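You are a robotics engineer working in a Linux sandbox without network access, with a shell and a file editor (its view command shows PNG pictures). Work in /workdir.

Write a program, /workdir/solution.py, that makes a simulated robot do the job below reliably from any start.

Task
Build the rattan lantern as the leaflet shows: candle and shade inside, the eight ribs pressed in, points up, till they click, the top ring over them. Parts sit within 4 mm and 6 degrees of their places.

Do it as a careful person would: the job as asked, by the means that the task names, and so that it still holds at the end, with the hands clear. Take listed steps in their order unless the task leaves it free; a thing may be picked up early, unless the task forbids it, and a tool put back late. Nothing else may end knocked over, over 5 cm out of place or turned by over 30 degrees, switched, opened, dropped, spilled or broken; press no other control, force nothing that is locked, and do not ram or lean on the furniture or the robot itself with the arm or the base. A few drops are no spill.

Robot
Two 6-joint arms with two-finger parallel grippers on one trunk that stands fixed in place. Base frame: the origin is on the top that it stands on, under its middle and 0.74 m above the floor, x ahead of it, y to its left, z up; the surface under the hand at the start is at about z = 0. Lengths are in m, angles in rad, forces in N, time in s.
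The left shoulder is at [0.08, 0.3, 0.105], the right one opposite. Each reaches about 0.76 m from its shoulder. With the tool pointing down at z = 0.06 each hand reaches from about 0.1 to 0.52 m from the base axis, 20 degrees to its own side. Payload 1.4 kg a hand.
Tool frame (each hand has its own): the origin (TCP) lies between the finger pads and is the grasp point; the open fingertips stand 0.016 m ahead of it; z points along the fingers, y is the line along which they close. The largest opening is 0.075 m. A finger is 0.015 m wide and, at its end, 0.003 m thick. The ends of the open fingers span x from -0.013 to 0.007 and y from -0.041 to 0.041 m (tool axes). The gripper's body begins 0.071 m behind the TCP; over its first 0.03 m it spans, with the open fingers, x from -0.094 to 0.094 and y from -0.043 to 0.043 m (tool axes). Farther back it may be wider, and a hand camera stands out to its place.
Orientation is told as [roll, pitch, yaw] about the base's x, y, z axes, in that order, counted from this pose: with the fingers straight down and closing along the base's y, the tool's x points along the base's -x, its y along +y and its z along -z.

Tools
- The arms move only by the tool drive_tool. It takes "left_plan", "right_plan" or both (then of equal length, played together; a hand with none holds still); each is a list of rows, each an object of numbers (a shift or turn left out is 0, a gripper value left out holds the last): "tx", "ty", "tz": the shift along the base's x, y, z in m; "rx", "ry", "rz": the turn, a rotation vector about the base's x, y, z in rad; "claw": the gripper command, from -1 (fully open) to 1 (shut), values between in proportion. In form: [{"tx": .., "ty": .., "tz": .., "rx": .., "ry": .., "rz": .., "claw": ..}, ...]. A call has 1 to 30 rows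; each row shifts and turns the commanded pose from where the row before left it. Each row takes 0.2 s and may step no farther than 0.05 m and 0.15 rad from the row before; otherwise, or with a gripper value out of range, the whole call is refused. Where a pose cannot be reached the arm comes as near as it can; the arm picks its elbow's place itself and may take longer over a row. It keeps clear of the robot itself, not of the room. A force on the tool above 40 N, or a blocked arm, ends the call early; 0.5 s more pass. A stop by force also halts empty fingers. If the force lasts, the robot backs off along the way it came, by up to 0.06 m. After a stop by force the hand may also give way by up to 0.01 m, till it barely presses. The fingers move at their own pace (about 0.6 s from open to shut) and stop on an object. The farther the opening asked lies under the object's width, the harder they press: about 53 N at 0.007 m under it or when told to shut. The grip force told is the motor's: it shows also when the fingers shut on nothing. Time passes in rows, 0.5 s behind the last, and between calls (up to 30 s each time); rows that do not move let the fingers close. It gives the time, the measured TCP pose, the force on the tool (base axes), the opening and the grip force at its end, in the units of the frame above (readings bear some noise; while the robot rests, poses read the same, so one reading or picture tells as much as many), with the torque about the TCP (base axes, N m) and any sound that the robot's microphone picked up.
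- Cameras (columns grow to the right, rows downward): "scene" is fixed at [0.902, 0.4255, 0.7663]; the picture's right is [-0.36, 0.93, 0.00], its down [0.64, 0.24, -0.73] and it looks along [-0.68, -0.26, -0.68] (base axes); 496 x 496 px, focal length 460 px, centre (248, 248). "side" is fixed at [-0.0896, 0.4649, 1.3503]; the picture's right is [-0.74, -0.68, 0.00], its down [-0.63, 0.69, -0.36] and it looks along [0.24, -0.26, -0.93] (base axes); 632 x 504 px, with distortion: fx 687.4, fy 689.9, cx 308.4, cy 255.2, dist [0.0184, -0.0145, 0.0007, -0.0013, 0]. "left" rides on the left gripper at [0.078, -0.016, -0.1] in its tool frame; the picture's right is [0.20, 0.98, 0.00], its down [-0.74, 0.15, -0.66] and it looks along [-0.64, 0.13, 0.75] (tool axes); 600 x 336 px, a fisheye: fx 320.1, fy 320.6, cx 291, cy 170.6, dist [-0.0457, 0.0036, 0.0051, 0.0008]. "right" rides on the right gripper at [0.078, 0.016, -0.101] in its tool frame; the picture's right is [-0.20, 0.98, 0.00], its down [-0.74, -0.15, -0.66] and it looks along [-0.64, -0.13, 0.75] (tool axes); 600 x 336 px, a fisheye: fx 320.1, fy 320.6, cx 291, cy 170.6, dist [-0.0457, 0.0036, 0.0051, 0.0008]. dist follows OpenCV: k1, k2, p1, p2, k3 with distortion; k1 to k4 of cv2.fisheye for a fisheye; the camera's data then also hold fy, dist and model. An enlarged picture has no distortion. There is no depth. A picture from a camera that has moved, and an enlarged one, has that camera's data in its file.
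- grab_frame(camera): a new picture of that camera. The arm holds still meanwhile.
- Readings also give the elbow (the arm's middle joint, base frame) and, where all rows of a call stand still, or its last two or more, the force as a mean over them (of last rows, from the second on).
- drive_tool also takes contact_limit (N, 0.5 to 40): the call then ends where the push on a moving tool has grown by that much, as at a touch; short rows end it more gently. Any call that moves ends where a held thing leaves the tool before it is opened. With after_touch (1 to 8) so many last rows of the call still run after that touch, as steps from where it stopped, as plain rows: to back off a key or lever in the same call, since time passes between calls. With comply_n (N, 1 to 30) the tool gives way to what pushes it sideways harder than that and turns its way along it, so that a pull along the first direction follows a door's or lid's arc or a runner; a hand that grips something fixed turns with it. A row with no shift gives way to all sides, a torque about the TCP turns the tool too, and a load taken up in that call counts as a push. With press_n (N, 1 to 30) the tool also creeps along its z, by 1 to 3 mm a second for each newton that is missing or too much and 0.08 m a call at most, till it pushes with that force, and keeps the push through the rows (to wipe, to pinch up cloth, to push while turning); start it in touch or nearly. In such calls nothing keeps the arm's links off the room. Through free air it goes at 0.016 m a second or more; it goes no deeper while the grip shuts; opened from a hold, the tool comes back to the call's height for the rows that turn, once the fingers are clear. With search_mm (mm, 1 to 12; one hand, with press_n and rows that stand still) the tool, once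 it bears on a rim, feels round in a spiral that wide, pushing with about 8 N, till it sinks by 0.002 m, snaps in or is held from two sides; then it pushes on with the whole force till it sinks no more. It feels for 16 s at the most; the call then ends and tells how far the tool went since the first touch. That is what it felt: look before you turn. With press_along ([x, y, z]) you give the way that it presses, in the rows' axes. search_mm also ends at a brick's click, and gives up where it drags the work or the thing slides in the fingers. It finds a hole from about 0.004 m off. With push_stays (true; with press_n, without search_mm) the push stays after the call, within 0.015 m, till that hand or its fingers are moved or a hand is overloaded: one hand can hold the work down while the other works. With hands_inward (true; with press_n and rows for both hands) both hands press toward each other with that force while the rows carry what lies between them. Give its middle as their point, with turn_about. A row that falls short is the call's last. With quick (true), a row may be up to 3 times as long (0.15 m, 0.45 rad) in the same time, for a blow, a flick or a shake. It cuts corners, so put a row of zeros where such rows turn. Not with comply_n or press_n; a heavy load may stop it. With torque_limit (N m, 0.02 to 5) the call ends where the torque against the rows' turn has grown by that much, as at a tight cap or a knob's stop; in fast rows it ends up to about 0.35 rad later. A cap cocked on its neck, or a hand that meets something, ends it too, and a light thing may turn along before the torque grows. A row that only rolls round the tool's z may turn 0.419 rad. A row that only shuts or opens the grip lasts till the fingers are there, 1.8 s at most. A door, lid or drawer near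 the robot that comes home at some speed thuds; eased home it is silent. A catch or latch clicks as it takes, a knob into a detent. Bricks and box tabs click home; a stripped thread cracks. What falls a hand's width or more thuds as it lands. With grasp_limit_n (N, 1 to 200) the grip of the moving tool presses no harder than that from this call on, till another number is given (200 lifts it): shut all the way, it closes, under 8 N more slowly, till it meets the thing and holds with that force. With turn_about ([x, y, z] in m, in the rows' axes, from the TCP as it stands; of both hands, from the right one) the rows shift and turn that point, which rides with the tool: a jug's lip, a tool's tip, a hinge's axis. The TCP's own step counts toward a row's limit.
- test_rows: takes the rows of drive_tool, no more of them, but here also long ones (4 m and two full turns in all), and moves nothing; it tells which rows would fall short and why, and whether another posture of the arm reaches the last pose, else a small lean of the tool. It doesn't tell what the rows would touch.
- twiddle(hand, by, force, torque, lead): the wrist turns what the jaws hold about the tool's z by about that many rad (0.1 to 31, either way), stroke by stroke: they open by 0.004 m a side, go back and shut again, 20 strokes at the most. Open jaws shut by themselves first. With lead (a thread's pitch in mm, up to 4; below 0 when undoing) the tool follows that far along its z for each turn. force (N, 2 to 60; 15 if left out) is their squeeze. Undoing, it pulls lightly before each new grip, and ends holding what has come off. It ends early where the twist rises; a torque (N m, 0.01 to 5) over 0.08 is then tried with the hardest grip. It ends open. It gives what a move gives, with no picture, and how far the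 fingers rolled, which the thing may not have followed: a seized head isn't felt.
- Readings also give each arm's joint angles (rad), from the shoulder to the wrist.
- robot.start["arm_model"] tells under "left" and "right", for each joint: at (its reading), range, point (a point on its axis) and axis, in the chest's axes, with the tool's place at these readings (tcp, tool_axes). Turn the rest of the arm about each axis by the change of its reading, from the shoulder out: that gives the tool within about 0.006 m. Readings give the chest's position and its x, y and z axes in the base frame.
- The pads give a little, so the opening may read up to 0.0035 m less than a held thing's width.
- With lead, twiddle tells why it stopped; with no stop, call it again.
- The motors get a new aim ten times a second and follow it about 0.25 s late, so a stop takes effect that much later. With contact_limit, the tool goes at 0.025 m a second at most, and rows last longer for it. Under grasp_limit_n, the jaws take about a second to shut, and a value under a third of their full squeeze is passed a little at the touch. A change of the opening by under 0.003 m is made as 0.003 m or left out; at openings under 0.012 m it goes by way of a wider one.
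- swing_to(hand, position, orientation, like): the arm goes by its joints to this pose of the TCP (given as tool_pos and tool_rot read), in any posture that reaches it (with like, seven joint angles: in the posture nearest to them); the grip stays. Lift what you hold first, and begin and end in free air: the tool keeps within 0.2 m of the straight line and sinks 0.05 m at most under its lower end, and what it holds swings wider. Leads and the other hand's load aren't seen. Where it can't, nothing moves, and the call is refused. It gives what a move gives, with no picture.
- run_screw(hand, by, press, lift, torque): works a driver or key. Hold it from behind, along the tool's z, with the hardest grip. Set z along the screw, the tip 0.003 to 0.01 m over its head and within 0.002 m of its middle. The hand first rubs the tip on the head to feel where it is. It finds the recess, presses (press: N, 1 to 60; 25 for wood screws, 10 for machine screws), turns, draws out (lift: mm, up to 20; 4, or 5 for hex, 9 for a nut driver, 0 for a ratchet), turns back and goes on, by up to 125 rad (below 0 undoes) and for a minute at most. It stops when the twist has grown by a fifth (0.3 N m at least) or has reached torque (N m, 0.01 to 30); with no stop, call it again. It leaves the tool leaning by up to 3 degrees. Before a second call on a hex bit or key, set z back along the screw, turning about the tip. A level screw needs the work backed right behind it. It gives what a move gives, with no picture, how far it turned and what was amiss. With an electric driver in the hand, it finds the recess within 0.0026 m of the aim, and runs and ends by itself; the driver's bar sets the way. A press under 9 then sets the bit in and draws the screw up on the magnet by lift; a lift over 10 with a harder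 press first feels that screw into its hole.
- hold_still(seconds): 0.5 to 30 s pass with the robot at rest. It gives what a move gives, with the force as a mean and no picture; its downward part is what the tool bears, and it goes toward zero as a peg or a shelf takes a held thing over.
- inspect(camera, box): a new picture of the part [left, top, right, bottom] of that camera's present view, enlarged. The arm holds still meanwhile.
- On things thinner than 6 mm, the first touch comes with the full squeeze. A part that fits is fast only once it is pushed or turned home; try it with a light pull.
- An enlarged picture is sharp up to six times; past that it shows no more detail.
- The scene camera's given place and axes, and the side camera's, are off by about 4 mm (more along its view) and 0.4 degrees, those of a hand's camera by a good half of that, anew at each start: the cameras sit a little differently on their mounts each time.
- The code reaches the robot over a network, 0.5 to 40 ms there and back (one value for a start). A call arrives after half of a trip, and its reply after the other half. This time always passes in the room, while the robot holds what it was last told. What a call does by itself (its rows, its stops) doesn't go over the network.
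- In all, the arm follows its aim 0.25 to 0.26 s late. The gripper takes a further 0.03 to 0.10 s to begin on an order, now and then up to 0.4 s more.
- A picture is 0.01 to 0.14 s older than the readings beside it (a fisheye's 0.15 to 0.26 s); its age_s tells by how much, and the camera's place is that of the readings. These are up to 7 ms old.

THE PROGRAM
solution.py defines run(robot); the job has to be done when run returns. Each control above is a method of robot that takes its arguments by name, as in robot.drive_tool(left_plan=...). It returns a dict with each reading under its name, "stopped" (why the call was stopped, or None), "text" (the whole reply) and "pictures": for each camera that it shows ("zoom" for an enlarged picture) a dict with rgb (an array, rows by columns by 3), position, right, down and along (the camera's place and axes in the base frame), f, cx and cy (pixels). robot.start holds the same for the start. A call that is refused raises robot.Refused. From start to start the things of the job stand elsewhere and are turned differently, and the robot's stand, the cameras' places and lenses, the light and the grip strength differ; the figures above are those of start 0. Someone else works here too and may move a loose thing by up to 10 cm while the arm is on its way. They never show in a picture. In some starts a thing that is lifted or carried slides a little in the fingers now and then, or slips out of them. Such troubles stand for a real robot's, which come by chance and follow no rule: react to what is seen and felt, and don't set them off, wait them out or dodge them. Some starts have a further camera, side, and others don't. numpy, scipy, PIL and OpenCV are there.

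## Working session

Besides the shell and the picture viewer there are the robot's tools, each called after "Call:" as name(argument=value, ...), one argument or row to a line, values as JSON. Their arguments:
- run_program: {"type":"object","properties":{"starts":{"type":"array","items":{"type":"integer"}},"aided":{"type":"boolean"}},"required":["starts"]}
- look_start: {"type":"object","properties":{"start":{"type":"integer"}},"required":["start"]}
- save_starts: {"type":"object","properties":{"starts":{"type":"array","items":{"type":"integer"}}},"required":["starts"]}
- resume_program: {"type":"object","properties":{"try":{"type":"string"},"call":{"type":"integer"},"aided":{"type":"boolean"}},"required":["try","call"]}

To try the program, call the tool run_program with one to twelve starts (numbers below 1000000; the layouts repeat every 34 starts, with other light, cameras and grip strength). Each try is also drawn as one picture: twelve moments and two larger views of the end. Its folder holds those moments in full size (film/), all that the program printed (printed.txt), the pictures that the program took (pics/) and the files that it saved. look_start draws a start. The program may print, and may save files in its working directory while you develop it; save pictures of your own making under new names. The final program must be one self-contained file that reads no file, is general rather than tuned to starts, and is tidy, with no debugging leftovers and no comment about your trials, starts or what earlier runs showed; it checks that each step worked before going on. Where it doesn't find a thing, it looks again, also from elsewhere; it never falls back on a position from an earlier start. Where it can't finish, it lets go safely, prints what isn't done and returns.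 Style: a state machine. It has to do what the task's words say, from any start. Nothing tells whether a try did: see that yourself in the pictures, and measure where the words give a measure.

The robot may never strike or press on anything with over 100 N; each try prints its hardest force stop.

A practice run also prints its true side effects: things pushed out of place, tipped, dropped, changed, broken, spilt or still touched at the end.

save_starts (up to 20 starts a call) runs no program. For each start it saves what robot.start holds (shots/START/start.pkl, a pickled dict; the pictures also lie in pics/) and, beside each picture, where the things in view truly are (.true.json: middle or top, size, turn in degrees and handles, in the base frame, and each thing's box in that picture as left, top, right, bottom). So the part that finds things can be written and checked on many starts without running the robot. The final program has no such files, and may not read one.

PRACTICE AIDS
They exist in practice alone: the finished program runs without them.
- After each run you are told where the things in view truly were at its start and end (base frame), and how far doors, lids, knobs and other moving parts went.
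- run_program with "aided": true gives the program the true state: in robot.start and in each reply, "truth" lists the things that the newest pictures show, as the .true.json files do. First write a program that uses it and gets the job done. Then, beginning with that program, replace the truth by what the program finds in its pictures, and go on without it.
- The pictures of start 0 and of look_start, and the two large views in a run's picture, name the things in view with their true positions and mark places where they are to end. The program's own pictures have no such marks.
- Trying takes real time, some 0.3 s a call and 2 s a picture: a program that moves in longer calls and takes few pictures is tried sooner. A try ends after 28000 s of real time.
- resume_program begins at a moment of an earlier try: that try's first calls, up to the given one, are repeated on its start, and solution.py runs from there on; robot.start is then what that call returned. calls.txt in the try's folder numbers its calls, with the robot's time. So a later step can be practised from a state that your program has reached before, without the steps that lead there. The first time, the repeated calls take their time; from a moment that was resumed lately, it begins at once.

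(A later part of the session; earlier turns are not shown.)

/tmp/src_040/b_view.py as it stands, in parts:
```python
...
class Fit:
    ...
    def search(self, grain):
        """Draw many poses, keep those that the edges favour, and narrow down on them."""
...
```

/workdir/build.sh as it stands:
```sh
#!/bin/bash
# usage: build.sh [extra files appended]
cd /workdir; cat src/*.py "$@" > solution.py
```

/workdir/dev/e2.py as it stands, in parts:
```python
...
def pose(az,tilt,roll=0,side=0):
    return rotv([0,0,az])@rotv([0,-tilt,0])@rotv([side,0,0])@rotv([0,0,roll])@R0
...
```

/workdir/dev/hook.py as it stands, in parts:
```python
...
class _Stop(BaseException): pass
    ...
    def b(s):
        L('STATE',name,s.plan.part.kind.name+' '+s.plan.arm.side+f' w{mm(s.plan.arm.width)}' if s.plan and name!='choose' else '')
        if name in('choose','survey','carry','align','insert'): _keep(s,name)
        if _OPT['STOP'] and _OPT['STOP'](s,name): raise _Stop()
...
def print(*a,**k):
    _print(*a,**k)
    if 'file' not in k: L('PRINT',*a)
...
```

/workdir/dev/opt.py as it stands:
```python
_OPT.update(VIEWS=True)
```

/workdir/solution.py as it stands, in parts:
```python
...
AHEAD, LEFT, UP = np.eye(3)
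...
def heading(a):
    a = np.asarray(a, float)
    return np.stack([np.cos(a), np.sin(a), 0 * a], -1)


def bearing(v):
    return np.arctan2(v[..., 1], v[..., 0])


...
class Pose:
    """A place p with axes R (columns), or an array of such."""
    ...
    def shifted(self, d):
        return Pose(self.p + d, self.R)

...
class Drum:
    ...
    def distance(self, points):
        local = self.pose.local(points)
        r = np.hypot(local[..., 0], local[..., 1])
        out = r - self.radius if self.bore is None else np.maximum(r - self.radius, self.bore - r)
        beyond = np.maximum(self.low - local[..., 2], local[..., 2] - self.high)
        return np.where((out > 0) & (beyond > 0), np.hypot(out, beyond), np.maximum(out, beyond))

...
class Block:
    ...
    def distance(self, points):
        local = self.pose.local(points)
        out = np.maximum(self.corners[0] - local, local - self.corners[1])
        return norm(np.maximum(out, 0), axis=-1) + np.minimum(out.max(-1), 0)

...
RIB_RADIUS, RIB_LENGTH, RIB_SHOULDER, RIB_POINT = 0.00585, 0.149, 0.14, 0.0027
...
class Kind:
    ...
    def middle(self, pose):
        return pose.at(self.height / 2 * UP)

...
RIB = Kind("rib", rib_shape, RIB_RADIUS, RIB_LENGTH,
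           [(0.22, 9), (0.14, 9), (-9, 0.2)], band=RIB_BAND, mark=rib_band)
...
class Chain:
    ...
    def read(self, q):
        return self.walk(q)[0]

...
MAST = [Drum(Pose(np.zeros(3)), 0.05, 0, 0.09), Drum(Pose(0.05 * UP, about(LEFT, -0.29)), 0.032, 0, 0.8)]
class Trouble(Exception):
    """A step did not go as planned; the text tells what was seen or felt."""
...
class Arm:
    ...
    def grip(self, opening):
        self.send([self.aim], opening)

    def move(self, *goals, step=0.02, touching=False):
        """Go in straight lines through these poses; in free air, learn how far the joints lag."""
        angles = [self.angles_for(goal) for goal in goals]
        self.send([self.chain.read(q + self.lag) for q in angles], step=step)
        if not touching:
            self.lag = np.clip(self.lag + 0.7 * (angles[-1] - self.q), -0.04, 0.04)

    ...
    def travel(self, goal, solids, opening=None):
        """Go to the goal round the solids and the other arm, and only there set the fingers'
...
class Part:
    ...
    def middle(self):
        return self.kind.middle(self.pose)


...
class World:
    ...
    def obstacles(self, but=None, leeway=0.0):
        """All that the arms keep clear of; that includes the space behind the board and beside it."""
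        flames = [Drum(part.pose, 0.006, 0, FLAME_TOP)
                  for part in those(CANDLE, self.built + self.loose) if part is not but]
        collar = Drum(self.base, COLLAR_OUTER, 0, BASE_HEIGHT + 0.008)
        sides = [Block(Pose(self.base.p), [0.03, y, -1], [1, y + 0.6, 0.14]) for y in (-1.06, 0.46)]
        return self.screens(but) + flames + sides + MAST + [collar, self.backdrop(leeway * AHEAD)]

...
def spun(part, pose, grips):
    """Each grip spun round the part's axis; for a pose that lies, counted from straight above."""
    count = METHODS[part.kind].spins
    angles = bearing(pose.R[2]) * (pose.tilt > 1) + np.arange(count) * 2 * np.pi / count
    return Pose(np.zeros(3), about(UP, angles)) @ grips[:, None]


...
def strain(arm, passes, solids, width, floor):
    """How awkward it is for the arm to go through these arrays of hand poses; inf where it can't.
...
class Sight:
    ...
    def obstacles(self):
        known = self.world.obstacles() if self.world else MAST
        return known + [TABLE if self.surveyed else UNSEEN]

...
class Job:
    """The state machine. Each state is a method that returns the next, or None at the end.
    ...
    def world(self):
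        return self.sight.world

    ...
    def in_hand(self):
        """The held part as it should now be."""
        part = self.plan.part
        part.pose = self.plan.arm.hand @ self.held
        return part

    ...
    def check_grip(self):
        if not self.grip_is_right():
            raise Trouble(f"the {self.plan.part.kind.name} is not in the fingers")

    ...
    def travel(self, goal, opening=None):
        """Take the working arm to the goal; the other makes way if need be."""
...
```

```bash
cd /workdir && cat > dev/plant.py <<'EOF'

# ===== planted ribs
_R=np.random.default_rng(int(time.time()*1e6)%2**32+os.getpid()); _WANT=list(_OPT['PLANT']); _SEEN=set()
def _target(job,what):
    body=dict(mast=MAST[0],**{s:a.plinth for s,a in job.rig.arms.items()})
    while True:
        a=np.pi/2+_R.normal(0,0.45); go=-heading(a-np.pi/2); mid=np.array([0.2,_R.uniform(-0.42,0.42),0.006])
        for k in range(130):
            pts=mid+np.outer(np.linspace(-0.5,0.5,25)*RIB_LENGTH,heading(a))
            hit=[n for n,b in body.items() if b.distance(pts).min()<0.009]
            if hit: break
            mid=mid+0.002*go
        if hit==[what] and mid[0]>0.0:
            d=heading(a+np.pi*_R.integers(2)); R=np.c_[np.cross(UP,d),UP,d]; R=np.c_[np.cross(R[:,1],d),R[:,1],d]
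            return Pose(mid-RIB_LENGTH/2*d+0.012*UP,R)
_carry=Job.carry
def carry(s):
    key=len(s.world.built); plan=s.plan; arm=plan.arm
    if plan.part.kind is RIB and key not in _SEEN and _WANT and plan.seat is not None and s.in_hand().pose.tilt<0.5:
        _SEEN.add(key); grip=s.held.inverse
        for what in _WANT:
            for k in range(60):
                goal=_target(s,what); hands=goal@spun(plan.part,goal,grip[None])
                cost=strain(arm,[hands,hands.shifted(0.04*UP)],s.world.obstacles(plan.part),0.03,0.0)[0]
                if cost.min()<4: break
            else: continue
            hand=hands[0][cost.argmin()]
            s.travel(hand.shifted(0.04*UP)); s.check_grip(); arm.move(hand,step=0.01,touching=True); arm.grip(0.028); _WANT.remove(what)
            print('PLANT',what,np.round(RIB.middle(goal)[:2]*1e3).tolist(),round(np.degrees(bearing(goal.z))))
            arm.move(hand.shifted(0.04*UP)); arm.grip(0); raise Trouble('dropped')
    return _carry(s)
Job.carry=carry
EOF
echo "_OPT.update(PLANT=['mast','right','left'])" > dev/opt.py && ./build.sh dev/hook.py dev/plant.py && python -c "import ast;ast.parse(open('solution.py').read())"; cat dev/brief.py
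```

```text
import sys,re
for d in sys.argv[1:]:
    print('==',d); cur=''
    for l in open(d+'/log.txt'):
        m=re.match(r'\[ *(\d+) c(\d+)\] +(.*)',l)
        if not m: continue
        t,c,x=m.groups()
        if x.startswith('plan'):
            print(cur); g=re.match(r'plan (c\S+) (\w)\w+ part (\[.*?\]) lean (\d+) lift (\S+) goal \[(.*?), (.*?),.*seat (\w)',x).groups()
            import math; cur=f'c{c} {g[0]} {g[1]} ln{g[3]} h{math.degrees(math.atan2(float(g[6]),float(g[5]))):.0f}{"" if g[7]=="T" else " ASIDE"}'
        elif x.startswith('STATE approach'): cur+=' '+x.split()[2]
        elif x.startswith('miss'): cur+=' m'+','.join(x.split('[')[1].split(']')[0].split(', ')[:2])
        elif x.startswith('refind'): cur+=' r%.0f'%float(x.split()[2])
        elif x.startswith('STATE insert'): cur+=' INS'
        elif x.startswith('STATE survey'): cur+=' SURVEY'
        elif x.startswith('!!'): cur+=' <'+x[3:].split('[')[0].replace(' None','').split(' ',1)[1][:40].strip()+' '+x.split(']')[0].split(',')[-1].strip()+'>'
        elif x.startswith('PRINT'): cur+=f' **c{c} '+x[6:70]+'**'
    print(cur)
```

Call:
run_program(
  starts=[5100,5102,5104,5107,5110,5113,5116,5120,3412,3428],
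)

```text
start 5100: the program ran to its end; ended at 1937 s after 1405 calls; force stops 1, the hardest at 43 N; side effects: none; picture: runs/047_start5100/film.png
truly, at the start (base frame, m): battery candle middle [0.251, 0.382, 0.047], turned -117.0 degrees; woven shade middle [0.229, 0.511, 0.062], turned 80.0 degrees; top ring middle [0.395, 0.345, 0.017], turned -90.0 degrees; cane rib middle [0.285, -0.04, 0.084], turned -90.0 degrees; cane rib middle [0.285, -0.095, 0.084], turned -90.0 degrees; cane rib middle [0.285, -0.15, 0.084], turned -90.0 degrees; cane rib middle [0.285, -0.205, 0.084], turned -90.0 degrees; cane rib middle [0.37, -0.04, 0.084], turned -90.0 degrees; cane rib middle [0.37, -0.095, 0.084], turned -90.0 degrees; cane rib middle [0.37, -0.15, 0.084], turned -90.0 degrees; cane rib middle [0.37, -0.205, 0.084], turned -90.0 degrees; lantern base middle [0.32, 0.15, 0.024], turned -90.0 degrees; lantern work board middle [0.34, 0.15, 0.018], turned -90.0 degrees; leaflet middle [0.626, 0.228, 0.133], turned -88.0 degrees; teal work t-shirt middle [0.466, 0.698, 0.046], its own corners (two of the hem, then the upper outer ends) [[0.509, 0.797, 0.002], [0.49, 0.765, 0.002], [0.426, 0.795, 0.031], [0.44, 0.794, 0.004]], the middle of its top edge [0.445, 0.64, 0.079], 12% lying open
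truly, at the end (base frame, m): battery candle middle [0.322, 0.15, 0.069], turned 163.0 degrees; woven shade middle [0.322, 0.151, 0.084], turned -4.0 degrees; top ring middle [0.395, 0.345, 0.017], turned -90.0 degrees; cane rib middle [0.378, 0.151, 0.092], turned -31.0 degrees; cane rib middle [0.362, 0.11, 0.092], turned -71.0 degrees; cane rib middle [0.264, 0.15, 0.092], turned -30.0 degrees; cane rib middle [0.321, 0.094, 0.092], turned 47.0 degrees; cane rib middle [0.361, 0.191, 0.092], turned -54.0 degrees; cane rib middle [0.281, 0.191, 0.092], turned -11.0 degrees; cane rib middle [0.321, 0.208, 0.092], turned -30.0 degrees; cane rib middle [0.137, -0.282, 0.006], turned -11.0 degrees; lantern base middle [0.321, 0.151, 0.024], turned -90.0 degrees; lantern work board middle [0.34, 0.15, 0.018], turned -90.0 degrees; teal work t-shirt middle [0.466, 0.698, 0.046], its own corners (two of the hem, then the upper outer ends) [[0.509, 0.797, 0.002], [0.49, 0.765, 0.002], [0.426, 0.795, 0.031], [0.44, 0.794, 0.004]], the middle of its top edge [0.445, 0.64, 0.079], 12% lying open
PLANT right [133.0, -284.0] 80
carry: dropped
carry: a move is out of the right arm's reach
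carry: the right arm has no free way
carry: a move is out of the left arm's reach
carry: the left arm has no free way
PLANT mast [81.0, 16.0] 56
carry: dropped
grasp: a pose is out of the left arm's reach
grasp: a pose is out of the left arm's reach
grasp: the left arm stopped in row 4 (left hand): the force on the tool passed its limit at 43 N (the readings are from after the stop); the commanded pose is now the measured one
The rib is laid down, to be taken anew.
The rib is laid down, to be taken anew.
The rib is laid down, to be taken anew.
grasp: a move is out of the right arm's reach
grasp: a move is out of the left arm's reach
grasp: a move is out of the right arm's reach
grasp: a move is out of the left arm's reach
grasp: a move is out of the right arm's reach
grasp: a move is out of the left arm's reach
grasp: a move is out of the right arm's reach
grasp: a move is out of the right arm's reach
grasp: a move is out of the left arm's reach
grasp: a move is out of the left arm's reach
grasp: a move is out of the right arm's reach
grasp: a move is out of the right arm's reach
Not done: rib, ring
2023 s, 1405 calls

start 5102: the program ran to its end; ended at 1494 s after 1183 calls; force stops 0; side effects: none; picture: runs/047_start5102/film.png
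truly, at the start (base frame, m): battery candle middle [0.202, 0.429, 0.047], turned 134.0 degrees; woven shade middle [0.31, 0.485, 0.062], turned -90.0 degrees; top ring middle [0.395, 0.345, 0.017], turned -90.0 degrees; cane rib middle [0.285, -0.04, 0.084], turned -90.0 degrees; cane rib middle [0.285, -0.095, 0.084], turned -90.0 degrees; cane rib middle [0.285, -0.15, 0.084], turned -90.0 degrees; cane rib middle [0.285, -0.205, 0.084], turned -90.0 degrees; cane rib middle [0.37, -0.04, 0.084], turned -90.0 degrees; cane rib middle [0.37, -0.095, 0.084], turned -90.0 degrees; cane rib middle [0.37, -0.15, 0.084], turned -90.0 degrees; cane rib middle [0.37, -0.205, 0.084], turned -90.0 degrees; lantern base middle [0.32, 0.15, 0.024], turned -90.0 degrees; lantern work board middle [0.34, 0.15, 0.018], turned -90.0 degrees; leaflet middle [0.631, 0.22, 0.133], turned -91.0 degrees; teal work t-shirt middle [0.466, 0.698, 0.046], its own corners (two of the hem, then the upper outer ends) [[0.509, 0.797, 0.002], [0.49, 0.765, 0.002], [0.426, 0.795, 0.031], [0.44, 0.794, 0.004]], the middle of its top edge [0.445, 0.64, 0.079], 12% lying open
truly, at the end (base frame, m): battery candle middle [0.323, 0.151, 0.069], turned 35.0 degrees; woven shade middle [0.324, 0.149, 0.084], turned -153.0 degrees; top ring middle [0.323, 0.15, 0.144], turned -135.0 degrees; cane rib middle [0.363, 0.11, 0.092], turned 170.0 degrees; cane rib middle [0.363, 0.19, 0.092], turned -76.0 degrees; cane rib middle [0.322, 0.093, 0.092], turned -32.0 degrees; cane rib middle [0.379, 0.15, 0.092], turned -10.0 degrees; cane rib middle [0.282, 0.11, 0.092], turned -35.0 degrees; cane rib middle [0.282, 0.19, 0.092], turned -37.0 degrees; cane rib middle [0.322, 0.207, 0.092], turned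 -31.0 degrees; cane rib middle [0.265, 0.15, 0.092], turned -98.0 degrees; lantern base middle [0.322, 0.15, 0.024], turned -90.0 degrees; lantern work board middle [0.34, 0.15, 0.018], turned -90.0 degrees; teal work t-shirt middle [0.466, 0.698, 0.046], its own corners (two of the hem, then the upper outer ends) [[0.509, 0.797, 0.002], [0.49, 0.765, 0.002], [0.426, 0.795, 0.031], [0.44, 0.794, 0.004]], the middle of its top edge [0.445, 0.64, 0.079], 12% lying open
PLANT mast [88.0, -45.0] -62
carry: dropped
PLANT right [121.0, -185.0] -74
carry: dropped
carry: the left arm stopped in row 9 (left hand): the held thing left the tool; the commanded pose is now the measured one
approach: the rib is not where it was seen
PLANT left [131.0, 319.0] 82
carry: dropped
grasp: a move is out of the right arm's reach
The rib is laid down, to be taken anew.
The rib is laid down, to be taken anew.
The rib is laid down, to be taken anew.
choose: no arm can take the rib as it seems to lie
choose: no arm can take the rib as it seems to lie
All parts are in their places; 8 of 8 ribs were heard to click.
1833 s, 1183 calls

start 5104: the program ran to its end; ended at 6203 s after 3967 calls; force stops 3, the hardest at 59 N; side effects: ln rib5 on the floor; picture: runs/047_start5104/film.png
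truly, at the start (base frame, m): battery candle middle [0.223, 0.351, 0.047], turned 127.0 degrees; woven shade middle [0.23, 0.499, 0.062], turned 135.0 degrees; top ring middle [0.395, 0.345, 0.017], turned -90.0 degrees; cane rib middle [0.285, -0.04, 0.084], turned -90.0 degrees; cane rib middle [0.285, -0.095, 0.084], turned -90.0 degrees; cane rib middle [0.285, -0.15, 0.084], turned -90.0 degrees; cane rib middle [0.285, -0.205, 0.084], turned -90.0 degrees; cane rib middle [0.37, -0.04, 0.084], turned -90.0 degrees; cane rib middle [0.37, -0.095, 0.084], turned -90.0 degrees; cane rib middle [0.37, -0.15, 0.084], turned -90.0 degrees; cane rib middle [0.37, -0.205, 0.084], turned -90.0 degrees; lantern base middle [0.32, 0.15, 0.024], turned -90.0 degrees; leaflet middle [0.626, 0.242, 0.133], turned -86.0 degrees; lantern work board middle [0.34, 0.15, 0.018], turned -90.0 degrees; teal work t-shirt middle [0.466, 0.698, 0.046], its own corners (two of the hem, then the upper outer ends) [[0.509, 0.797, 0.002], [0.49, 0.765, 0.002], [0.426, 0.795, 0.031], [0.44, 0.794, 0.004]], the middle of its top edge [0.445, 0.64, 0.079], 12% lying open; small brown carton front bottom flap middle [0.141, 0.35, -0.219], turned to 0.0 degrees (shut 90.0, open 0.0)
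truly, at the end (base frame, m): battery candle middle [0.322, 0.151, 0.069], turned 48.0 degrees; woven shade middle [0.322, 0.151, 0.084], turned 56.0 degrees; top ring middle [0.395, 0.346, 0.017], turned -90.0 degrees; cane rib middle [0.281, 0.191, 0.092], turned -80.0 degrees; cane rib middle [0.322, 0.094, 0.092], turned 34.0 degrees; cane rib middle [0.321, 0.208, 0.092], turned -15.0 degrees; cane rib middle [0.379, 0.152, 0.092], turned -19.0 degrees; cane rib middle [0.362, 0.111, 0.092], turned -40.0 degrees; cane rib middle [0.163, -0.542, -0.734], turned 18.0 degrees; cane rib middle [0.265, 0.15, 0.092], turned 16.0 degrees; cane rib middle [0.361, 0.192, 0.092], turned -54.0 degrees; lantern base middle [0.322, 0.151, 0.024], turned -89.0 degrees; lantern work board middle [0.34, 0.151, 0.018], turned -90.0 degrees; teal work t-shirt middle [0.466, 0.698, 0.046], its own corners (two of the hem, then the upper outer ends) [[0.509, 0.797, 0.002], [0.49, 0.765, 0.002], [0.426, 0.795, 0.031], [0.44, 0.794, 0.004]], the middle of its top edge [0.445, 0.64, 0.079], 12% lying open; leaflet middle [0.626, 0.242, 0.133], turned -86.0 degrees
truly, parts that move: small brown carton front bottom flap turns from 90 (shut) to 0 (open) degrees: 0 at the start, 0 to 0 on the way, 0 at the end
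carry: the right arm stopped in row 23 (right hand): the held thing left the tool; the commanded pose is now the measured one
PLANT mast [82.0, -39.0] -65
carry: dropped
PLANT right [120.0, -393.0] -90
carry: dropped
approach: the rib is not where it was seen
approach: the rib is not where it was seen
PLANT left [143.0, 257.0] 72
carry: dropped
grasp: the right arm stopped in row 4 (right hand): the force on the tool passed its limit at 59 N (the readings are from after the stop); the commanded pose is now the measured one
grasp: the right arm stopped in row 4 (right hand): the force on the tool passed its limit at 40 N (the readings are from after the stop); the commanded pose is now the measured one
grasp: the right arm stopped in row 4 (right hand): the force on the tool passed its limit at 40 N (the readings are from after the stop); the commanded pose is now the measured one
approach: the rib is not where it was seen
The rib is laid down, to be taken anew.
The rib is laid down, to be taken anew.
survey: no loose rib is in sight
survey: no loose rib is in sight
choose: no arm can take the rib as it seems to lie
survey: no loose rib is in sight
survey: no loose rib is in sight
approach: the rib is not where it was seen
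choose: no arm can take the rib as it seems to lie
survey: no loose rib is in sight
survey: no loose rib is in sight
choose: no arm can take the rib as it seems to lie
survey: no loose rib is in sight
survey: no loose rib is in sight
Not done: rib, ring
5017 s, 3967 calls

start 5107: the program ran to its end; ended at 3659 s after 2494 calls; force stops 0; side effects: ln rib4 on the floor; picture: runs/047_start5107/film.png
truly, at the start (base frame, m): battery candle middle [0.275, 0.301, 0.047], turned -179.0 degrees; woven shade middle [0.248, 0.534, 0.062], turned 172.0 degrees; top ring middle [0.395, 0.345, 0.017], turned -90.0 degrees; cane rib middle [0.285, -0.04, 0.084], turned -90.0 degrees; cane rib middle [0.285, -0.095, 0.084], turned -90.0 degrees; cane rib middle [0.285, -0.15, 0.084], turned -90.0 degrees; cane rib middle [0.285, -0.205, 0.084], turned -90.0 degrees; cane rib middle [0.37, -0.04, 0.084], turned -90.0 degrees; cane rib middle [0.37, -0.095, 0.084], turned -90.0 degrees; cane rib middle [0.37, -0.15, 0.084], turned -90.0 degrees; cane rib middle [0.37, -0.205, 0.084], turned -90.0 degrees; lantern base middle [0.32, 0.15, 0.024], turned -90.0 degrees; lantern work board middle [0.34, 0.15, 0.018], turned -90.0 degrees; leaflet middle [0.617, 0.166, 0.133], turned -93.0 degrees; teal work t-shirt middle [0.466, 0.698, 0.046], its own corners (two of the hem, then the upper outer ends) [[0.509, 0.797, 0.002], [0.49, 0.765, 0.002], [0.426, 0.795, 0.031], [0.44, 0.794, 0.004]], the middle of its top edge [0.445, 0.64, 0.079], 12% lying open
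truly, at the end (base frame, m): battery candle middle [0.32, 0.15, 0.069], turned 120.0 degrees; woven shade middle [0.32, 0.148, 0.084], turned 86.0 degrees; top ring middle [0.357, 0.424, 0.017], turned -89.0 degrees; cane rib middle [0.114, 0.324, 0.006], turned -170.0 degrees; cane rib middle [0.377, 0.15, 0.092], turned -34.0 degrees; cane rib middle [0.28, 0.19, 0.092], turned -9.0 degrees; cane rib middle [0.36, 0.109, 0.092], turned -72.0 degrees; cane rib middle [0.152, -0.437, -0.734], turned 155.0 degrees; cane rib middle [0.32, 0.207, 0.092], turned -17.0 degrees; cane rib middle [0.361, 0.19, 0.092], turned -72.0 degrees; cane rib middle [0.263, 0.15, 0.092], turned 70.0 degrees; lantern base middle [0.32, 0.15, 0.024], turned -90.0 degrees; lantern work board middle [0.34, 0.15, 0.018], turned -90.0 degrees; teal work t-shirt middle [0.466, 0.698, 0.046], its own corners (two of the hem, then the upper outer ends) [[0.509, 0.797, 0.002], [0.49, 0.765, 0.002], [0.426, 0.795, 0.031], [0.44, 0.794, 0.004]], the middle of its top edge [0.445, 0.64, 0.079], 12% lying open
PLANT mast [41.0, -47.0] -116
carry: dropped
PLANT right [136.0, -384.0] -114
carry: dropped
PLANT left [136.0, 327.0] -77
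carry: dropped
The rib is laid down, to be taken anew.
choose: no arm can take the rib as it seems to lie
approach: the rib is not where it was seen
choose: no arm can take the rib as it seems to lie
choose: no arm can take the rib as it seems to lie
choose: no arm can take the rib as it seems to lie
choose: no arm can take the rib as it seems to lie
choose: no arm can take the rib as it seems to lie
choose: no arm can take the rib as it seems to lie
choose: no arm can take the rib as it seems to lie
choose: no arm can take the rib as it seems to lie
choose: no arm can take the rib as it seems to lie
approach: the rib is not where it was seen
Not done: rib, rib, ring
3230 s, 2494 calls

start 5110: the program ran to its end; ended at 1522 s after 1228 calls; force stops 4, the hardest at 46 N; side effects: none; picture: runs/047_start5110/film.png
truly, at the start (base frame, m): battery candle middle [0.364, 0.501, 0.047], turned 145.0 degrees; woven shade middle [0.215, 0.464, 0.062], turned -81.0 degrees; top ring middle [0.393, 0.373, 0.017], turned 86.0 degrees; cane rib middle [0.285, -0.04, 0.084], turned -90.0 degrees; cane rib middle [0.285, -0.095, 0.084], turned -90.0 degrees; cane rib middle [0.285, -0.15, 0.084], turned -90.0 degrees; cane rib middle [0.285, -0.205, 0.084], turned -90.0 degrees; cane rib middle [0.37, -0.04, 0.084], turned -90.0 degrees; cane rib middle [0.37, -0.095, 0.084], turned -90.0 degrees; cane rib middle [0.37, -0.15, 0.084], turned -90.0 degrees; cane rib middle [0.37, -0.205, 0.084], turned -90.0 degrees; lantern base middle [0.32, 0.15, 0.024], turned -90.0 degrees; leaflet middle [0.605, 0.198, 0.133], turned -89.0 degrees; lantern work board middle [0.34, 0.15, 0.018], turned -90.0 degrees; teal work t-shirt middle [0.466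, 0.698, 0.046], its own corners (two of the hem, then the upper outer ends) [[0.509, 0.797, 0.002], [0.49, 0.765, 0.002], [0.426, 0.795, 0.031], [0.44, 0.794, 0.004]], the middle of its top edge [0.445, 0.64, 0.079], 12% lying open; tape gun board middle [0.275, -0.05, -0.216], turned -90.0 degrees
truly, at the end (base frame, m): battery candle middle [0.323, 0.149, 0.069], turned 76.0 degrees; woven shade middle [0.323, 0.149, 0.084], turned -174.0 degrees; top ring middle [0.322, 0.148, 0.144], turned 46.0 degrees; cane rib middle [0.363, 0.109, 0.092], turned -59.0 degrees; cane rib middle [0.281, 0.188, 0.092], turned -23.0 degrees; cane rib middle [0.282, 0.108, 0.092], turned -25.0 degrees; cane rib middle [0.379, 0.149, 0.092], turned -18.0 degrees; cane rib middle [0.362, 0.189, 0.092], turned -78.0 degrees; cane rib middle [0.321, 0.206, 0.092], turned -30.0 degrees; cane rib middle [0.265, 0.148, 0.092], turned 104.0 degrees; cane rib middle [0.323, 0.092, 0.092], turned -15.0 degrees; lantern base middle [0.322, 0.149, 0.024], turned -89.0 degrees; lantern work board middle [0.341, 0.15, 0.018], turned -90.0 degrees; teal work t-shirt middle [0.466, 0.698, 0.046], its own corners (two of the hem, then the upper outer ends) [[0.509, 0.797, 0.002], [0.49, 0.765, 0.002], [0.426, 0.795, 0.031], [0.44, 0.794, 0.004]], the middle of its top edge [0.445, 0.64, 0.079], 12% lying open
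PLANT mast [98.0, -15.0] -44
carry: dropped
PLANT right [130.0, -194.0] -59
carry: dropped
PLANT left [148.0, 314.0] 68
carry: dropped
approach: the rib is not where it was seen
grasp: the right arm stopped in row 4 (right hand): the force on the tool passed its limit at 46 N (the readings are from after the stop); the commanded pose is now the measured one
grasp: the rib is not in the fingers
recover: the left arm fell short
The rib is laid down, to be taken anew.
The rib is laid down, to be taken anew.
grasp: the left arm stopped in row 3 (left hand): the force on the tool passed its limit at 40 N (the readings are from after the stop); the commanded pose is now the measured one
grasp: the left arm stopped in row 4 (left hand): the force on the tool passed its limit at 40 N (the readings are from after the stop); the commanded pose is now the measured one
grasp: the left arm stopped in row 1 (left hand): the force on the tool passed its limit at 40 N (the readings are from after the stop); the commanded pose is now the measured one
All parts are in their places; 8 of 8 ribs were heard to click.
1809 s, 1228 calls

start 5113: the program ran to its end; ended at 1469 s after 1170 calls; force stops 0; side effects: none; picture: runs/047_start5113/film.png
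truly, at the start (base frame, m): battery candle middle [0.266, 0.292, 0.047], turned 61.0 degrees; woven shade middle [0.253, 0.538, 0.062], turned 14.0 degrees; top ring middle [0.395, 0.345, 0.017], turned -90.0 degrees; cane rib middle [0.285, -0.04, 0.084], turned -90.0 degrees; cane rib middle [0.285, -0.095, 0.084], turned -90.0 degrees; cane rib middle [0.285, -0.15, 0.084], turned -90.0 degrees; cane rib middle [0.285, -0.205, 0.084], turned -90.0 degrees; cane rib middle [0.37, -0.04, 0.084], turned -90.0 degrees; cane rib middle [0.37, -0.095, 0.084], turned -90.0 degrees; cane rib middle [0.37, -0.15, 0.084], turned -90.0 degrees; cane rib middle [0.37, -0.205, 0.084], turned -90.0 degrees; lantern base middle [0.32, 0.15, 0.024], turned -90.0 degrees; lantern work board middle [0.34, 0.15, 0.018], turned -90.0 degrees; leaflet middle [0.614, 0.178, 0.133], turned -91.0 degrees; teal work t-shirt middle [0.466, 0.698, 0.046], its own corners (two of the hem, then the upper outer ends) [[0.509, 0.797, 0.002], [0.49, 0.765, 0.002], [0.426, 0.795, 0.031], [0.44, 0.794, 0.004]], the middle of its top edge [0.445, 0.64, 0.079], 12% lying open
truly, at the end (base frame, m): battery candle middle [0.323, 0.15, 0.069], turned 14.0 degrees; woven shade middle [0.324, 0.151, 0.084], turned -71.0 degrees; top ring middle [0.322, 0.149, 0.144], turned -135.0 degrees; cane rib middle [0.322, 0.093, 0.092], turned -47.0 degrees; cane rib middle [0.362, 0.19, 0.092], turned -58.0 degrees; cane rib middle [0.379, 0.15, 0.092], turned -14.0 degrees; cane rib middle [0.281, 0.19, 0.092], turned -43.0 degrees; cane rib middle [0.282, 0.109, 0.092], turned -26.0 degrees; cane rib middle [0.322, 0.207, 0.092], turned -33.0 degrees; cane rib middle [0.265, 0.15, 0.092], turned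 -89.0 degrees; cane rib middle [0.362, 0.11, 0.092], turned 47.0 degrees; lantern base middle [0.322, 0.15, 0.024], turned -90.0 degrees; lantern work board middle [0.34, 0.15, 0.018], turned -90.0 degrees; teal work t-shirt middle [0.466, 0.698, 0.046], its own corners (two of the hem, then the upper outer ends) [[0.509, 0.797, 0.002], [0.49, 0.765, 0.002], [0.426, 0.795, 0.031], [0.44, 0.794, 0.004]], the middle of its top edge [0.445, 0.64, 0.079], 12% lying open
PLANT mast [96.0, -49.0] -59
carry: dropped
carry: the right arm stopped in row 6 (right hand): the held thing left the tool; the commanded pose is now the measured one
PLANT right [138.0, -254.0] 77
carry: dropped
PLANT left [106.0, 158.0] 59
carry: dropped
approach: the rib is not where it was seen
grasp: a move is out of the left arm's reach
All parts are in their places; 8 of 8 ribs were heard to click.
1823 s, 1170 calls

start 5116: the program ran to its end; ended at 1243 s after 1046 calls; force stops 0; side effects: none; picture: runs/047_start5116/film.png
truly, at the start (base frame, m): battery candle middle [0.199, 0.408, 0.047], turned -151.0 degrees; woven shade middle [0.309, 0.513, 0.062], turned 165.0 degrees; top ring middle [0.349, 0.341, 0.017], turned 4.0 degrees; cane rib middle [0.285, -0.04, 0.084], turned -90.0 degrees; cane rib middle [0.285, -0.095, 0.084], turned -90.0 degrees; cane rib middle [0.285, -0.15, 0.084], turned -90.0 degrees; cane rib middle [0.285, -0.205, 0.084], turned -90.0 degrees; cane rib middle [0.37, -0.04, 0.084], turned -90.0 degrees; cane rib middle [0.37, -0.095, 0.084], turned -90.0 degrees; cane rib middle [0.37, -0.15, 0.084], turned -90.0 degrees; cane rib middle [0.37, -0.205, 0.084], turned -90.0 degrees; lantern base middle [0.32, 0.15, 0.024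], turned -90.0 degrees; lantern work board middle [0.34, 0.15, 0.018], turned -90.0 degrees; leaflet middle [0.599, 0.147, 0.133], turned -89.0 degrees; teal work t-shirt middle [0.466, 0.698, 0.046], its own corners (two of the hem, then the upper outer ends) [[0.509, 0.797, 0.002], [0.49, 0.765, 0.002], [0.426, 0.795, 0.031], [0.44, 0.794, 0.004]], the middle of its top edge [0.445, 0.64, 0.079], 12% lying open; tape gun board middle [0.275, -0.05, -0.216], turned -90.0 degrees
truly, at the end (base frame, m): battery candle middle [0.322, 0.151, 0.069], turned 109.0 degrees; woven shade middle [0.323, 0.15, 0.084], turned 103.0 degrees; top ring middle [0.32, 0.15, 0.144], turned -45.0 degrees; cane rib middle [0.28, 0.19, 0.092], turned -54.0 degrees; cane rib middle [0.321, 0.093, 0.092], turned -52.0 degrees; cane rib middle [0.361, 0.191, 0.092], turned -56.0 degrees; cane rib middle [0.281, 0.11, 0.092], turned -61.0 degrees; cane rib middle [0.378, 0.151, 0.092], turned -36.0 degrees; cane rib middle [0.362, 0.11, 0.092], turned -119.0 degrees; cane rib middle [0.264, 0.15, 0.092], turned -46.0 degrees; cane rib middle [0.321, 0.207, 0.092], turned -20.0 degrees; lantern base middle [0.321, 0.15, 0.024], turned -90.0 degrees; lantern work board middle [0.34, 0.15, 0.018], turned -90.0 degrees; teal work t-shirt middle [0.466, 0.698, 0.046], its own corners (two of the hem, then the upper outer ends) [[0.509, 0.797, 0.002], [0.49, 0.765, 0.002], [0.426, 0.795, 0.031], [0.44, 0.794, 0.004]], the middle of its top edge [0.445, 0.64, 0.079], 12% lying open
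carry: the right arm has no free way
PLANT mast [74.0, -8.0] -57
carry: dropped
PLANT right [145.0, -266.0] 71
carry: dropped
carry: a move is out of the left arm's reach
carry: the left arm has no free way
PLANT left [145.0, 311.0] 70
carry: dropped
approach: the rib is not where it was seen
align: a pose is out of the right arm's reach
All parts are in their places; 8 of 8 ribs were heard to click.
1549 s, 1046 calls

start 5120: the program ran to its end; ended at 1030 s after 880 calls; force stops 1, the hardest at 42 N; side effects: none; picture: runs/047_start5120/film.png
truly, at the start (base frame, m): battery candle middle [0.216, 0.38, 0.047], turned 0.0 degrees; woven shade middle [0.262, 0.509, 0.062], turned 27.0 degrees; top ring middle [0.395, 0.345, 0.017], turned -90.0 degrees; cane rib middle [0.285, -0.04, 0.084], turned -90.0 degrees; cane rib middle [0.285, -0.095, 0.084], turned -90.0 degrees; cane rib middle [0.285, -0.15, 0.084], turned -90.0 degrees; cane rib middle [0.285, -0.205, 0.084], turned -90.0 degrees; cane rib middle [0.37, -0.04, 0.084], turned -90.0 degrees; cane rib middle [0.37, -0.095, 0.084], turned -90.0 degrees; cane rib middle [0.37, -0.15, 0.084], turned -90.0 degrees; cane rib middle [0.37, -0.205, 0.084], turned -90.0 degrees; lantern base middle [0.32, 0.15, 0.024], turned -90.0 degrees; leaflet middle [0.616, 0.245, 0.133], turned -90.0 degrees; lantern work board middle [0.34, 0.15, 0.018], turned -90.0 degrees; teal work t-shirt middle [0.466, 0.698, 0.046], its own corners (two of the hem, then the upper outer ends) [[0.509, 0.797, 0.002], [0.49, 0.765, 0.002], [0.426, 0.795, 0.031], [0.44, 0.794, 0.004]], the middle of its top edge [0.445, 0.64, 0.079], 12% lying open
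truly, at the end (base frame, m): battery candle middle [0.322, 0.15, 0.069], turned -90.0 degrees; woven shade middle [0.323, 0.152, 0.084], turned -71.0 degrees; top ring middle [0.322, 0.151, 0.144], turned -136.0 degrees; cane rib middle [0.378, 0.149, 0.092], turned -31.0 degrees; cane rib middle [0.321, 0.093, 0.092], turned -92.0 degrees; cane rib middle [0.361, 0.109, 0.092], turned -71.0 degrees; cane rib middle [0.264, 0.151, 0.092], turned -30.0 degrees; cane rib middle [0.281, 0.111, 0.092], turned -8.0 degrees; cane rib middle [0.282, 0.191, 0.092], turned -11.0 degrees; cane rib middle [0.362, 0.19, 0.092], turned -70.0 degrees; cane rib middle [0.322, 0.207, 0.092], turned -17.0 degrees; lantern base middle [0.321, 0.15, 0.024], turned -91.0 degrees; lantern work board middle [0.34, 0.15, 0.018], turned -90.0 degrees; teal work t-shirt middle [0.466, 0.698, 0.046], its own corners (two of the hem, then the upper outer ends) [[0.509, 0.797, 0.002], [0.49, 0.765, 0.002], [0.426, 0.795, 0.031], [0.44, 0.794, 0.004]], the middle of its top edge [0.445, 0.64, 0.079], 12% lying open; leaflet middle [0.616, 0.245, 0.133], turned -90.0 degrees
carry: the right arm has no free way
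PLANT mast [105.0, -34.0] -48
carry: dropped
carry: the right arm has no free way
carry: the left arm stopped in row 4 (left hand): the force on the tool passed its limit at 42 N (the readings are from after the stop); the commanded pose is now the measured one
PLANT left [153.0, 232.0] 56
carry: dropped
carry: the left arm has no free way
carry: the left arm has no free way
All parts are in their places; 8 of 8 ribs were heard to click.
1360 s, 880 calls

start 3412: the program ran to its end; ended at 1187 s after 1013 calls; force stops 0; side effects: none; picture: runs/047_start3412/film.png
truly, at the start (base frame, m): battery candle middle [0.159, -0.01, 0.038], turned 82.0 degrees; woven shade middle [0.21, 0.191, 0.062], turned -20.0 degrees; top ring middle [0.365, 0.117, 0.017], turned -97.0 degrees; cane rib middle [0.285, -0.34, 0.084], turned -90.0 degrees; cane rib middle [0.285, -0.395, 0.084], turned -90.0 degrees; cane rib middle [0.285, -0.45, 0.084], turned -90.0 degrees; cane rib middle [0.285, -0.505, 0.084], turned -90.0 degrees; cane rib middle [0.37, -0.34, 0.084], turned -90.0 degrees; cane rib middle [0.37, -0.395, 0.084], turned -90.0 degrees; cane rib middle [0.37, -0.45, 0.084], turned -90.0 degrees; cane rib middle [0.37, -0.505, 0.084], turned -90.0 degrees; teal work t-shirt middle [0.466, 0.398, 0.046], its own corners (two of the hem, then the upper outer ends) [[0.509, 0.497, 0.002], [0.49, 0.465, 0.002], [0.426, 0.495, 0.031], [0.44, 0.494, 0.004]], the middle of its top edge [0.445, 0.34, 0.079], 12% lying open; lantern work board middle [0.34, -0.15, 0.018], turned -90.0 degrees; lantern base middle [0.32, -0.15, 0.024], turned -90.0 degrees
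truly, at the end (base frame, m): battery candle middle [0.322, -0.149, 0.069], turned 93.0 degrees; woven shade middle [0.322, -0.149, 0.084], turned -76.0 degrees; top ring middle [0.32, -0.149, 0.144], turned -90.0 degrees; cane rib middle [0.281, -0.19, 0.092], turned -109.0 degrees; cane rib middle [0.361, -0.108, 0.092], turned -10.0 degrees; cane rib middle [0.378, -0.149, 0.092], turned -38.0 degrees; cane rib middle [0.28, -0.109, 0.092], turned 86.0 degrees; cane rib middle [0.361, -0.189, 0.092], turned -109.0 degrees; cane rib middle [0.321, -0.092, 0.092], turned 25.0 degrees; cane rib middle [0.321, -0.206, 0.092], turned -63.0 degrees; cane rib middle [0.264, -0.149, 0.092], turned -105.0 degrees; teal work t-shirt middle [0.466, 0.398, 0.046], its own corners (two of the hem, then the upper outer ends) [[0.509, 0.497, 0.002], [0.49, 0.465, 0.002], [0.426, 0.495, 0.031], [0.44, 0.494, 0.004]], the middle of its top edge [0.445, 0.34, 0.079], 12% lying open; lantern work board middle [0.341, -0.15, 0.018], turned -90.0 degrees; lantern base middle [0.321, -0.149, 0.024], turned -90.0 degrees
PLANT mast [86.0, 82.0] 67
carry: dropped
PLANT right [138.0, -350.0] -77
carry: dropped
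carry: the right arm stopped in row 11 (right hand): the held thing left the tool; the commanded pose is now the measured one
PLANT left [178.0, 300.0] -40
carry: dropped
The rib is laid down, to be taken anew.
grasp: the right arm stopped in row 6 (right hand): the held thing left the tool; the commanded pose is now the measured one
The rib is laid down, to be taken anew.
All parts are in their places; 8 of 8 ribs were heard to click.
1509 s, 1013 calls

start 3428: the program ran to its end; ended at 1248 s after 1045 calls; force stops 0; side effects: none; picture: runs/047_start3428/film.png
truly, at the start (base frame, m): battery candle middle [0.204, 0.154, 0.047], turned 160.0 degrees; woven shade middle [0.253, 0.371, 0.062], turned -105.0 degrees; top ring middle [0.395, 0.244, 0.017], turned -90.0 degrees; cane rib middle [0.285, -0.14, 0.084], turned -90.0 degrees; cane rib middle [0.285, -0.195, 0.084], turned -90.0 degrees; cane rib middle [0.279, -0.257, 0.083], turned -34.0 degrees; cane rib middle [0.292, -0.312, 0.083], turned -103.0 degrees; cane rib middle [0.37, -0.14, 0.084], turned -90.0 degrees; cane rib middle [0.37, -0.195, 0.084], turned -90.0 degrees; cane rib middle [0.37, -0.25, 0.084], turned -90.0 degrees; cane rib middle [0.37, -0.305, 0.084], turned -90.0 degrees; lantern base middle [0.32, 0.05, 0.024], turned -90.0 degrees; leaflet middle [0.629, 0.1, 0.133], turned -90.0 degrees; lantern work board middle [0.34, 0.05, 0.018], turned -90.0 degrees; teal work t-shirt middle [0.466, 0.598, 0.046], its own corners (two of the hem, then the upper outer ends) [[0.509, 0.697, 0.002], [0.49, 0.665, 0.002], [0.426, 0.695, 0.031], [0.44, 0.694, 0.004]], the middle of its top edge [0.445, 0.54, 0.079], 12% lying open
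truly, at the end (base frame, m): battery candle middle [0.323, 0.049, 0.069], turned 140.0 degrees; woven shade middle [0.323, 0.05, 0.084], turned 178.0 degrees; top ring middle [0.322, 0.048, 0.144], turned -135.0 degrees; cane rib middle [0.321, -0.008, 0.092], turned 21.0 degrees; cane rib middle [0.379, 0.049, 0.092], turned -48.0 degrees; cane rib middle [0.362, 0.089, 0.092], turned 37.0 degrees; cane rib middle [0.322, 0.106, 0.092], turned 16.0 degrees; cane rib middle [0.281, 0.009, 0.092], turned -26.0 degrees; cane rib middle [0.362, 0.009, 0.092], turned -76.0 degrees; cane rib middle [0.265, 0.05, 0.092], turned -90.0 degrees; cane rib middle [0.282, 0.09, 0.092], turned 11.0 degrees; teal work t-shirt middle [0.466, 0.598, 0.046], its own corners (two of the hem, then the upper outer ends) [[0.509, 0.697, 0.002], [0.49, 0.665, 0.002], [0.426, 0.695, 0.031], [0.44, 0.694, 0.004]], the middle of its top edge [0.445, 0.54, 0.079], 12% lying open
PLANT mast [101.0, 26.0] 47
carry: dropped
PLANT left [114.0, 162.0] 72
carry: dropped
PLANT right [148.0, -342.0] 68
carry: dropped
approach: the rib is not where it was seen
approach: the rib is not where it was seen
The rib is laid down, to be taken anew.
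All parts are in their places; 8 of 8 ribs were heard to click.
1618 s, 1045 calls
```

```bash
cd /workdir && cat > dev/stops.py <<'EOF'
import sys,re,glob
for d in sorted(glob.glob(f'runs/{sys.argv[1]}_*')):
    Ls=open(d+'/log.txt').read().split('\n'); plan=''
    for i,l in enumerate(Ls):
        if ' plan c' in l: plan=l; p=i
        if '!!' in l and re.search(sys.argv[2],l):
            print('==',d[-9:],re.sub(r' +',' ',plan)[:175])
            for x in [x for x in Ls[p:i] if re.search(r'mv |edge|f\d+ rib',x)][-3:]: print('     ',re.sub(r' +',' ',x)[:150])
            print('     ',re.sub(r' +',' ',re.sub(r'\(the readings.*?one','',l))[:150])
EOF
python dev/stops.py 047 'passed its limit'
```

```text
== start5100 [1190 c730] plan c4.9 left part [37.6, -44.0, 6.3] lean 50 lift 0.12 goal [33.8, 310.3, 5.8] seat False q [-65.0, -6.0, 137.0, 39.0, 51.0, -83.0]
      [1208 c741] mv l err [-0.3, 1.3, 1.6] lag [-0.1, 6.7, 2.4, -10.0, -0.7, 2.3] F [0.8, 0.3, 0.1] 
      [1210 c742] f275 rib 0.72 le64/90 at [43.2, -44.8, 4.3] d [-1.9, -0.7, -0.0] tilt [31.9, 47.6] sd [0.8, 1.2, 0.5, 46.6]
      [1211 c742] f276 rib 0.64 le55/87 at [48.8, -40.1, 0.2] d [3.7, 4.0, -4.1] tilt [30.6, 48.3] sd [1.1, 1.5, 0.7, 47.4]
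      [1212 c744] !! left None stopped in row 4 (left hand): the force on the tool passed its limit at 43 N [0.2, 6.5, 14.8] _elbow: [0.0281, 0.4, 0.338]
== start5104 [2094 c1334] plan c4.2 right part [103.4, 101.3, 7.6] lean 55 lift 0.05 goal [-57.0, 0.0, 8.5] seat True q [80.0, 31.0, 68.0, 55.0, 140.0, 57.0]
      [2102 c1345] mv r err [-4.5, 4.8, 2.6] lag [-25.1, 10.5, 0.1, 3.8, -11.6, -22.2] F [0.3, 0.1, 1.0] 
      [2103 c1346] f513 rib 0.91 ri41/45 at [102.9, 102.0, 1.9] d [-0.5, 1.9, -2.1] tilt [27.5, -50.2] sd [0.6, 0.4, 1.9, 40.7]
      [2103 c1346] f514 rib 0.98 ri43/44 at [102.7, 102.0, 2.8] d [-0.8, 1.9, -1.1] tilt [27.7, -50.2] sd [0.9, 0.6, 2.9, 48.1]
      [2104 c1348] !! right None stopped in row 4 (right hand): the force on the tool passed its limit at 59 N [0.1, -2.5, 4.7] _elbow: [-0.033, 0.36, 0.335
== start5104 [2306 c1524] plan c7.2 right part [102.9, 102.0, 1.9] lean 65 lift 0.05 goal [-57.0, 0.0, 8.5] seat True q [82.0, 28.0, 79.0, 40.0, 150.0, 53.0]
      [2317 c1533] mv r err [-0.4, 0.7, 3.3] lag [-2.4, 8.1, 1.6, -1.5, -1.1, 5.4] F [1.3, -0.5, -0.7] 
      [2318 c1534] f559 rib 0.97 ri38/39 at [100.6, 102.1, 7.5] d [-2.2, 2.2, -1.5] tilt [27.9, -50.0] sd [0.6, 0.6, 1.9, 41.3]
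      [2318 c1534] f560 rib 0.97 ri38/39 at [100.8, 102.2, 8.4] d [-2.1, 2.3, -0.5] tilt [27.8, -50.1] sd [0.8, 0.6, 3.1, 48.8]
      [2319 c1536] !! right None stopped in row 4 (right hand): the force on the tool passed its limit at 40 N [0.4, -0.7, -0.1] _elbow: [0.0441, 0.2911, 0.
== start5104 [2522 c1718] plan c7.4 right part [100.6, 102.1, 7.5] lean 65 lift 0.05 goal [-57.0, 0.0, 8.5] seat True q [82.0, 28.0, 79.0, 40.0, 150.0, 53.0]
      [2536 c1727] mv r err [0.9, 0.5, -1.5] lag [-0.2, -2.2, -2.4, 7.0, -1.4, -3.4] F [0.8, 1.0, 0.0] 
      [2537 c1728] f607 rib 0.97 ri37/38 at [101.4, 101.4, 5.5] d [-2.1, 1.3, -0.7] tilt [27.9, -50.0] sd [0.5, 0.5, 1.9, 40.6]
      [2537 c1728] f608 rib 0.95 ri36/38 at [101.4, 101.4, 6.3] d [-2.2, 1.4, 0.0] tilt [27.9, -50.0] sd [0.5, 0.5, 3.1, 48.6]
      [2538 c1730] !! right None stopped in row 4 (right hand): the force on the tool passed its limit at 40 N [0.2, -0.1, 0.1] _elbow: [0.0452, 0.2918, 0.3
== start5110 [1132 c707] plan c2.8 right part [62.9, 45.4, 5.2] lean 66 lift 0.12 goal [-57.0, -0.1, 8.5] seat True q [64.0, 6.0, 115.0, -7.0, 84.0, -3.0]
      [1150 c723] mv r err [2.1, 0.8, 0.3] lag [-2.1, -7.5, 7.7, -4.1, -1.7, -0.4] F [0.4, -0.8, -0.2] 
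      [1152 c724] f294 rib 0.97 ri37/38 at [57.0, 49.8, 6.4] d [-2.1, 1.8, -1.3] tilt [42.8, -38.1] sd [0.5, 0.5, 2.1, 58.5]
      [1152 c724] f295 rib 0.97 ri37/38 at [56.9, 49.7, 7.3] d [-2.2, 1.7, -0.4] tilt [42.8, -38.1] sd [0.5, 0.6, 3.2, 64.6]
      [1153 c726] !! right None stopped in row 4 (right hand): the force on the tool passed its limit at 46 N [0.1, -3.3, 4.1] _elbow: [0.0679, 0.2961, 0.36
== start5110 [1399 c849] plan c3.3 left part [388.0, 41.4, 14.8] lean 55 lift 0.12 goal [-57.0, -0.1, 8.5] seat True q [57.0, -39.0, 137.0, 38.0, 127.0, 32.0]
      [1414 c861] mv l err [7.2, 10.5, -8.9] lag [23.7, 13.8, -40.0, 40.0, 4.3, 35.0] F [-0.2, 0.0, -0.2] 
      [1416 c862] f339 rib 0.95 le42/44 at [387.9, 52.5, 8.0] d [2.6, -0.3, -3.3] tilt [-56.5, -9.7] sd [0.4, 0.8, 1.8, 51.5]
      [1416 c862] f340 rib 0.95 le42/44 at [387.9, 52.8, 9.0] d [2.7, 0.0, -2.3] tilt [-56.4, -9.9] sd [0.4, 1.1, 2.9, 59.0]
      [1417 c864] !! left None stopped in row 3 (left hand): the force on the tool passed its limit at 40 N [0.2, -1.7, -0.1] _elbow: [0.0771, 0.236, 0.3651
== start5110 [1593 c1009] plan c4.0 left part [165.4, 227.3, 10.6] lean 66 lift 0.05 goal [-40.3, -40.4, 8.5] seat True q [20.0, -34.0, 142.0, 16.0, 45.0, -26.0]
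      [1604 c1020] mv l err [-2.4, -1.7, -0.5] lag [-2.1, 16.1, -12.0, 5.4, -5.6, -2.3] F [0.4, 0.7, 0.2] 
      [1606 c1021] f395 rib 0.97 le33/34 at [161.1, 224.2, 5.3] d [-0.7, -2.7, -1.9] tilt [8.3, 56.7] sd [0.6, 0.5, 2.0, 15.4]
      [1606 c1021] f396 rib 0.91 le31/34 at [161.4, 223.9, 6.8] d [-0.5, -3.0, -0.5] tilt [8.3, 56.7] sd [0.7, 0.6, 3.3, 30.0]
      [1607 c1023] !! left None stopped in row 4 (left hand): the force on the tool passed its limit at 40 N [-0.7, 0.7, 0.4] _elbow: [0.0799, 0.324, 0.3689
== start5110 [1635 c1049] plan c5.8 left part [161.1, 224.2, 5.3] lean 80 lift 0.05 goal [-40.3, -40.4, 8.5] seat True q [71.0, -38.0, 156.0, -8.0, 149.0, 17.0]
      [1650 c1066] mv l err [0.9, -1.0, -1.4] lag [-2.8, -4.9, 3.0, 2.7, -10.0, -3.5] F [-0.2, -0.8, -1.0] 
      [1651 c1068] mv l err [-0.1, -1.4, 6.1] lag [-2.8, -4.9, 3.0, 2.7, -10.0, -3.5] F [2.6, 6.9, 26.1] 
      [1651 c1069] edge err [4.7, -2.6, 5.3] 17.0
      [1652 c1070] !! left None stopped in row 1 (left hand): the force on the tool passed its limit at 40 N [-0.1, -0.5, 0.2] _elbow: [0.0559, 0.2969, 0.36
== start5120 [ 752 c428] plan c1.1 left part [285.3, -46.4, 6.4] lean 52 lift 0.12 goal [57.0, 0.1, 8.5] seat True q [36.0, -14.0, 122.0, 26.0, 118.0, 24.0]
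      [ 775 c446] f180 rib 0.91 le40/44 at [285.9, -47.9, 10.9] d [-0.3, -1.3, 0.5] tilt [0.1, 0.8] sd [1.1, 1.5, 0.4, 11.0]
      [ 776 c446] f181 rib 0.89 le39/44 at [286.1, -48.1, 10.9] d [-0.1, -1.5, 0.5] tilt [0.0, 0.8] sd [1.9, 2.5, 0.4, 22.5]
      [ 779 c449] mv l err [0.8, -0.5, 0.7] lag [2.2, -0.6, 1.3, -0.2, 4.0, 1.8] F [-1.3, 1.4, -0.4] 
      [ 798 c455] !! left None stopped in row 4 (left hand): the force on the tool passed its limit at 42 N [1.4, -1.0, 2.8] _elbow: [0.0769, 0.304, 0.3689]
```

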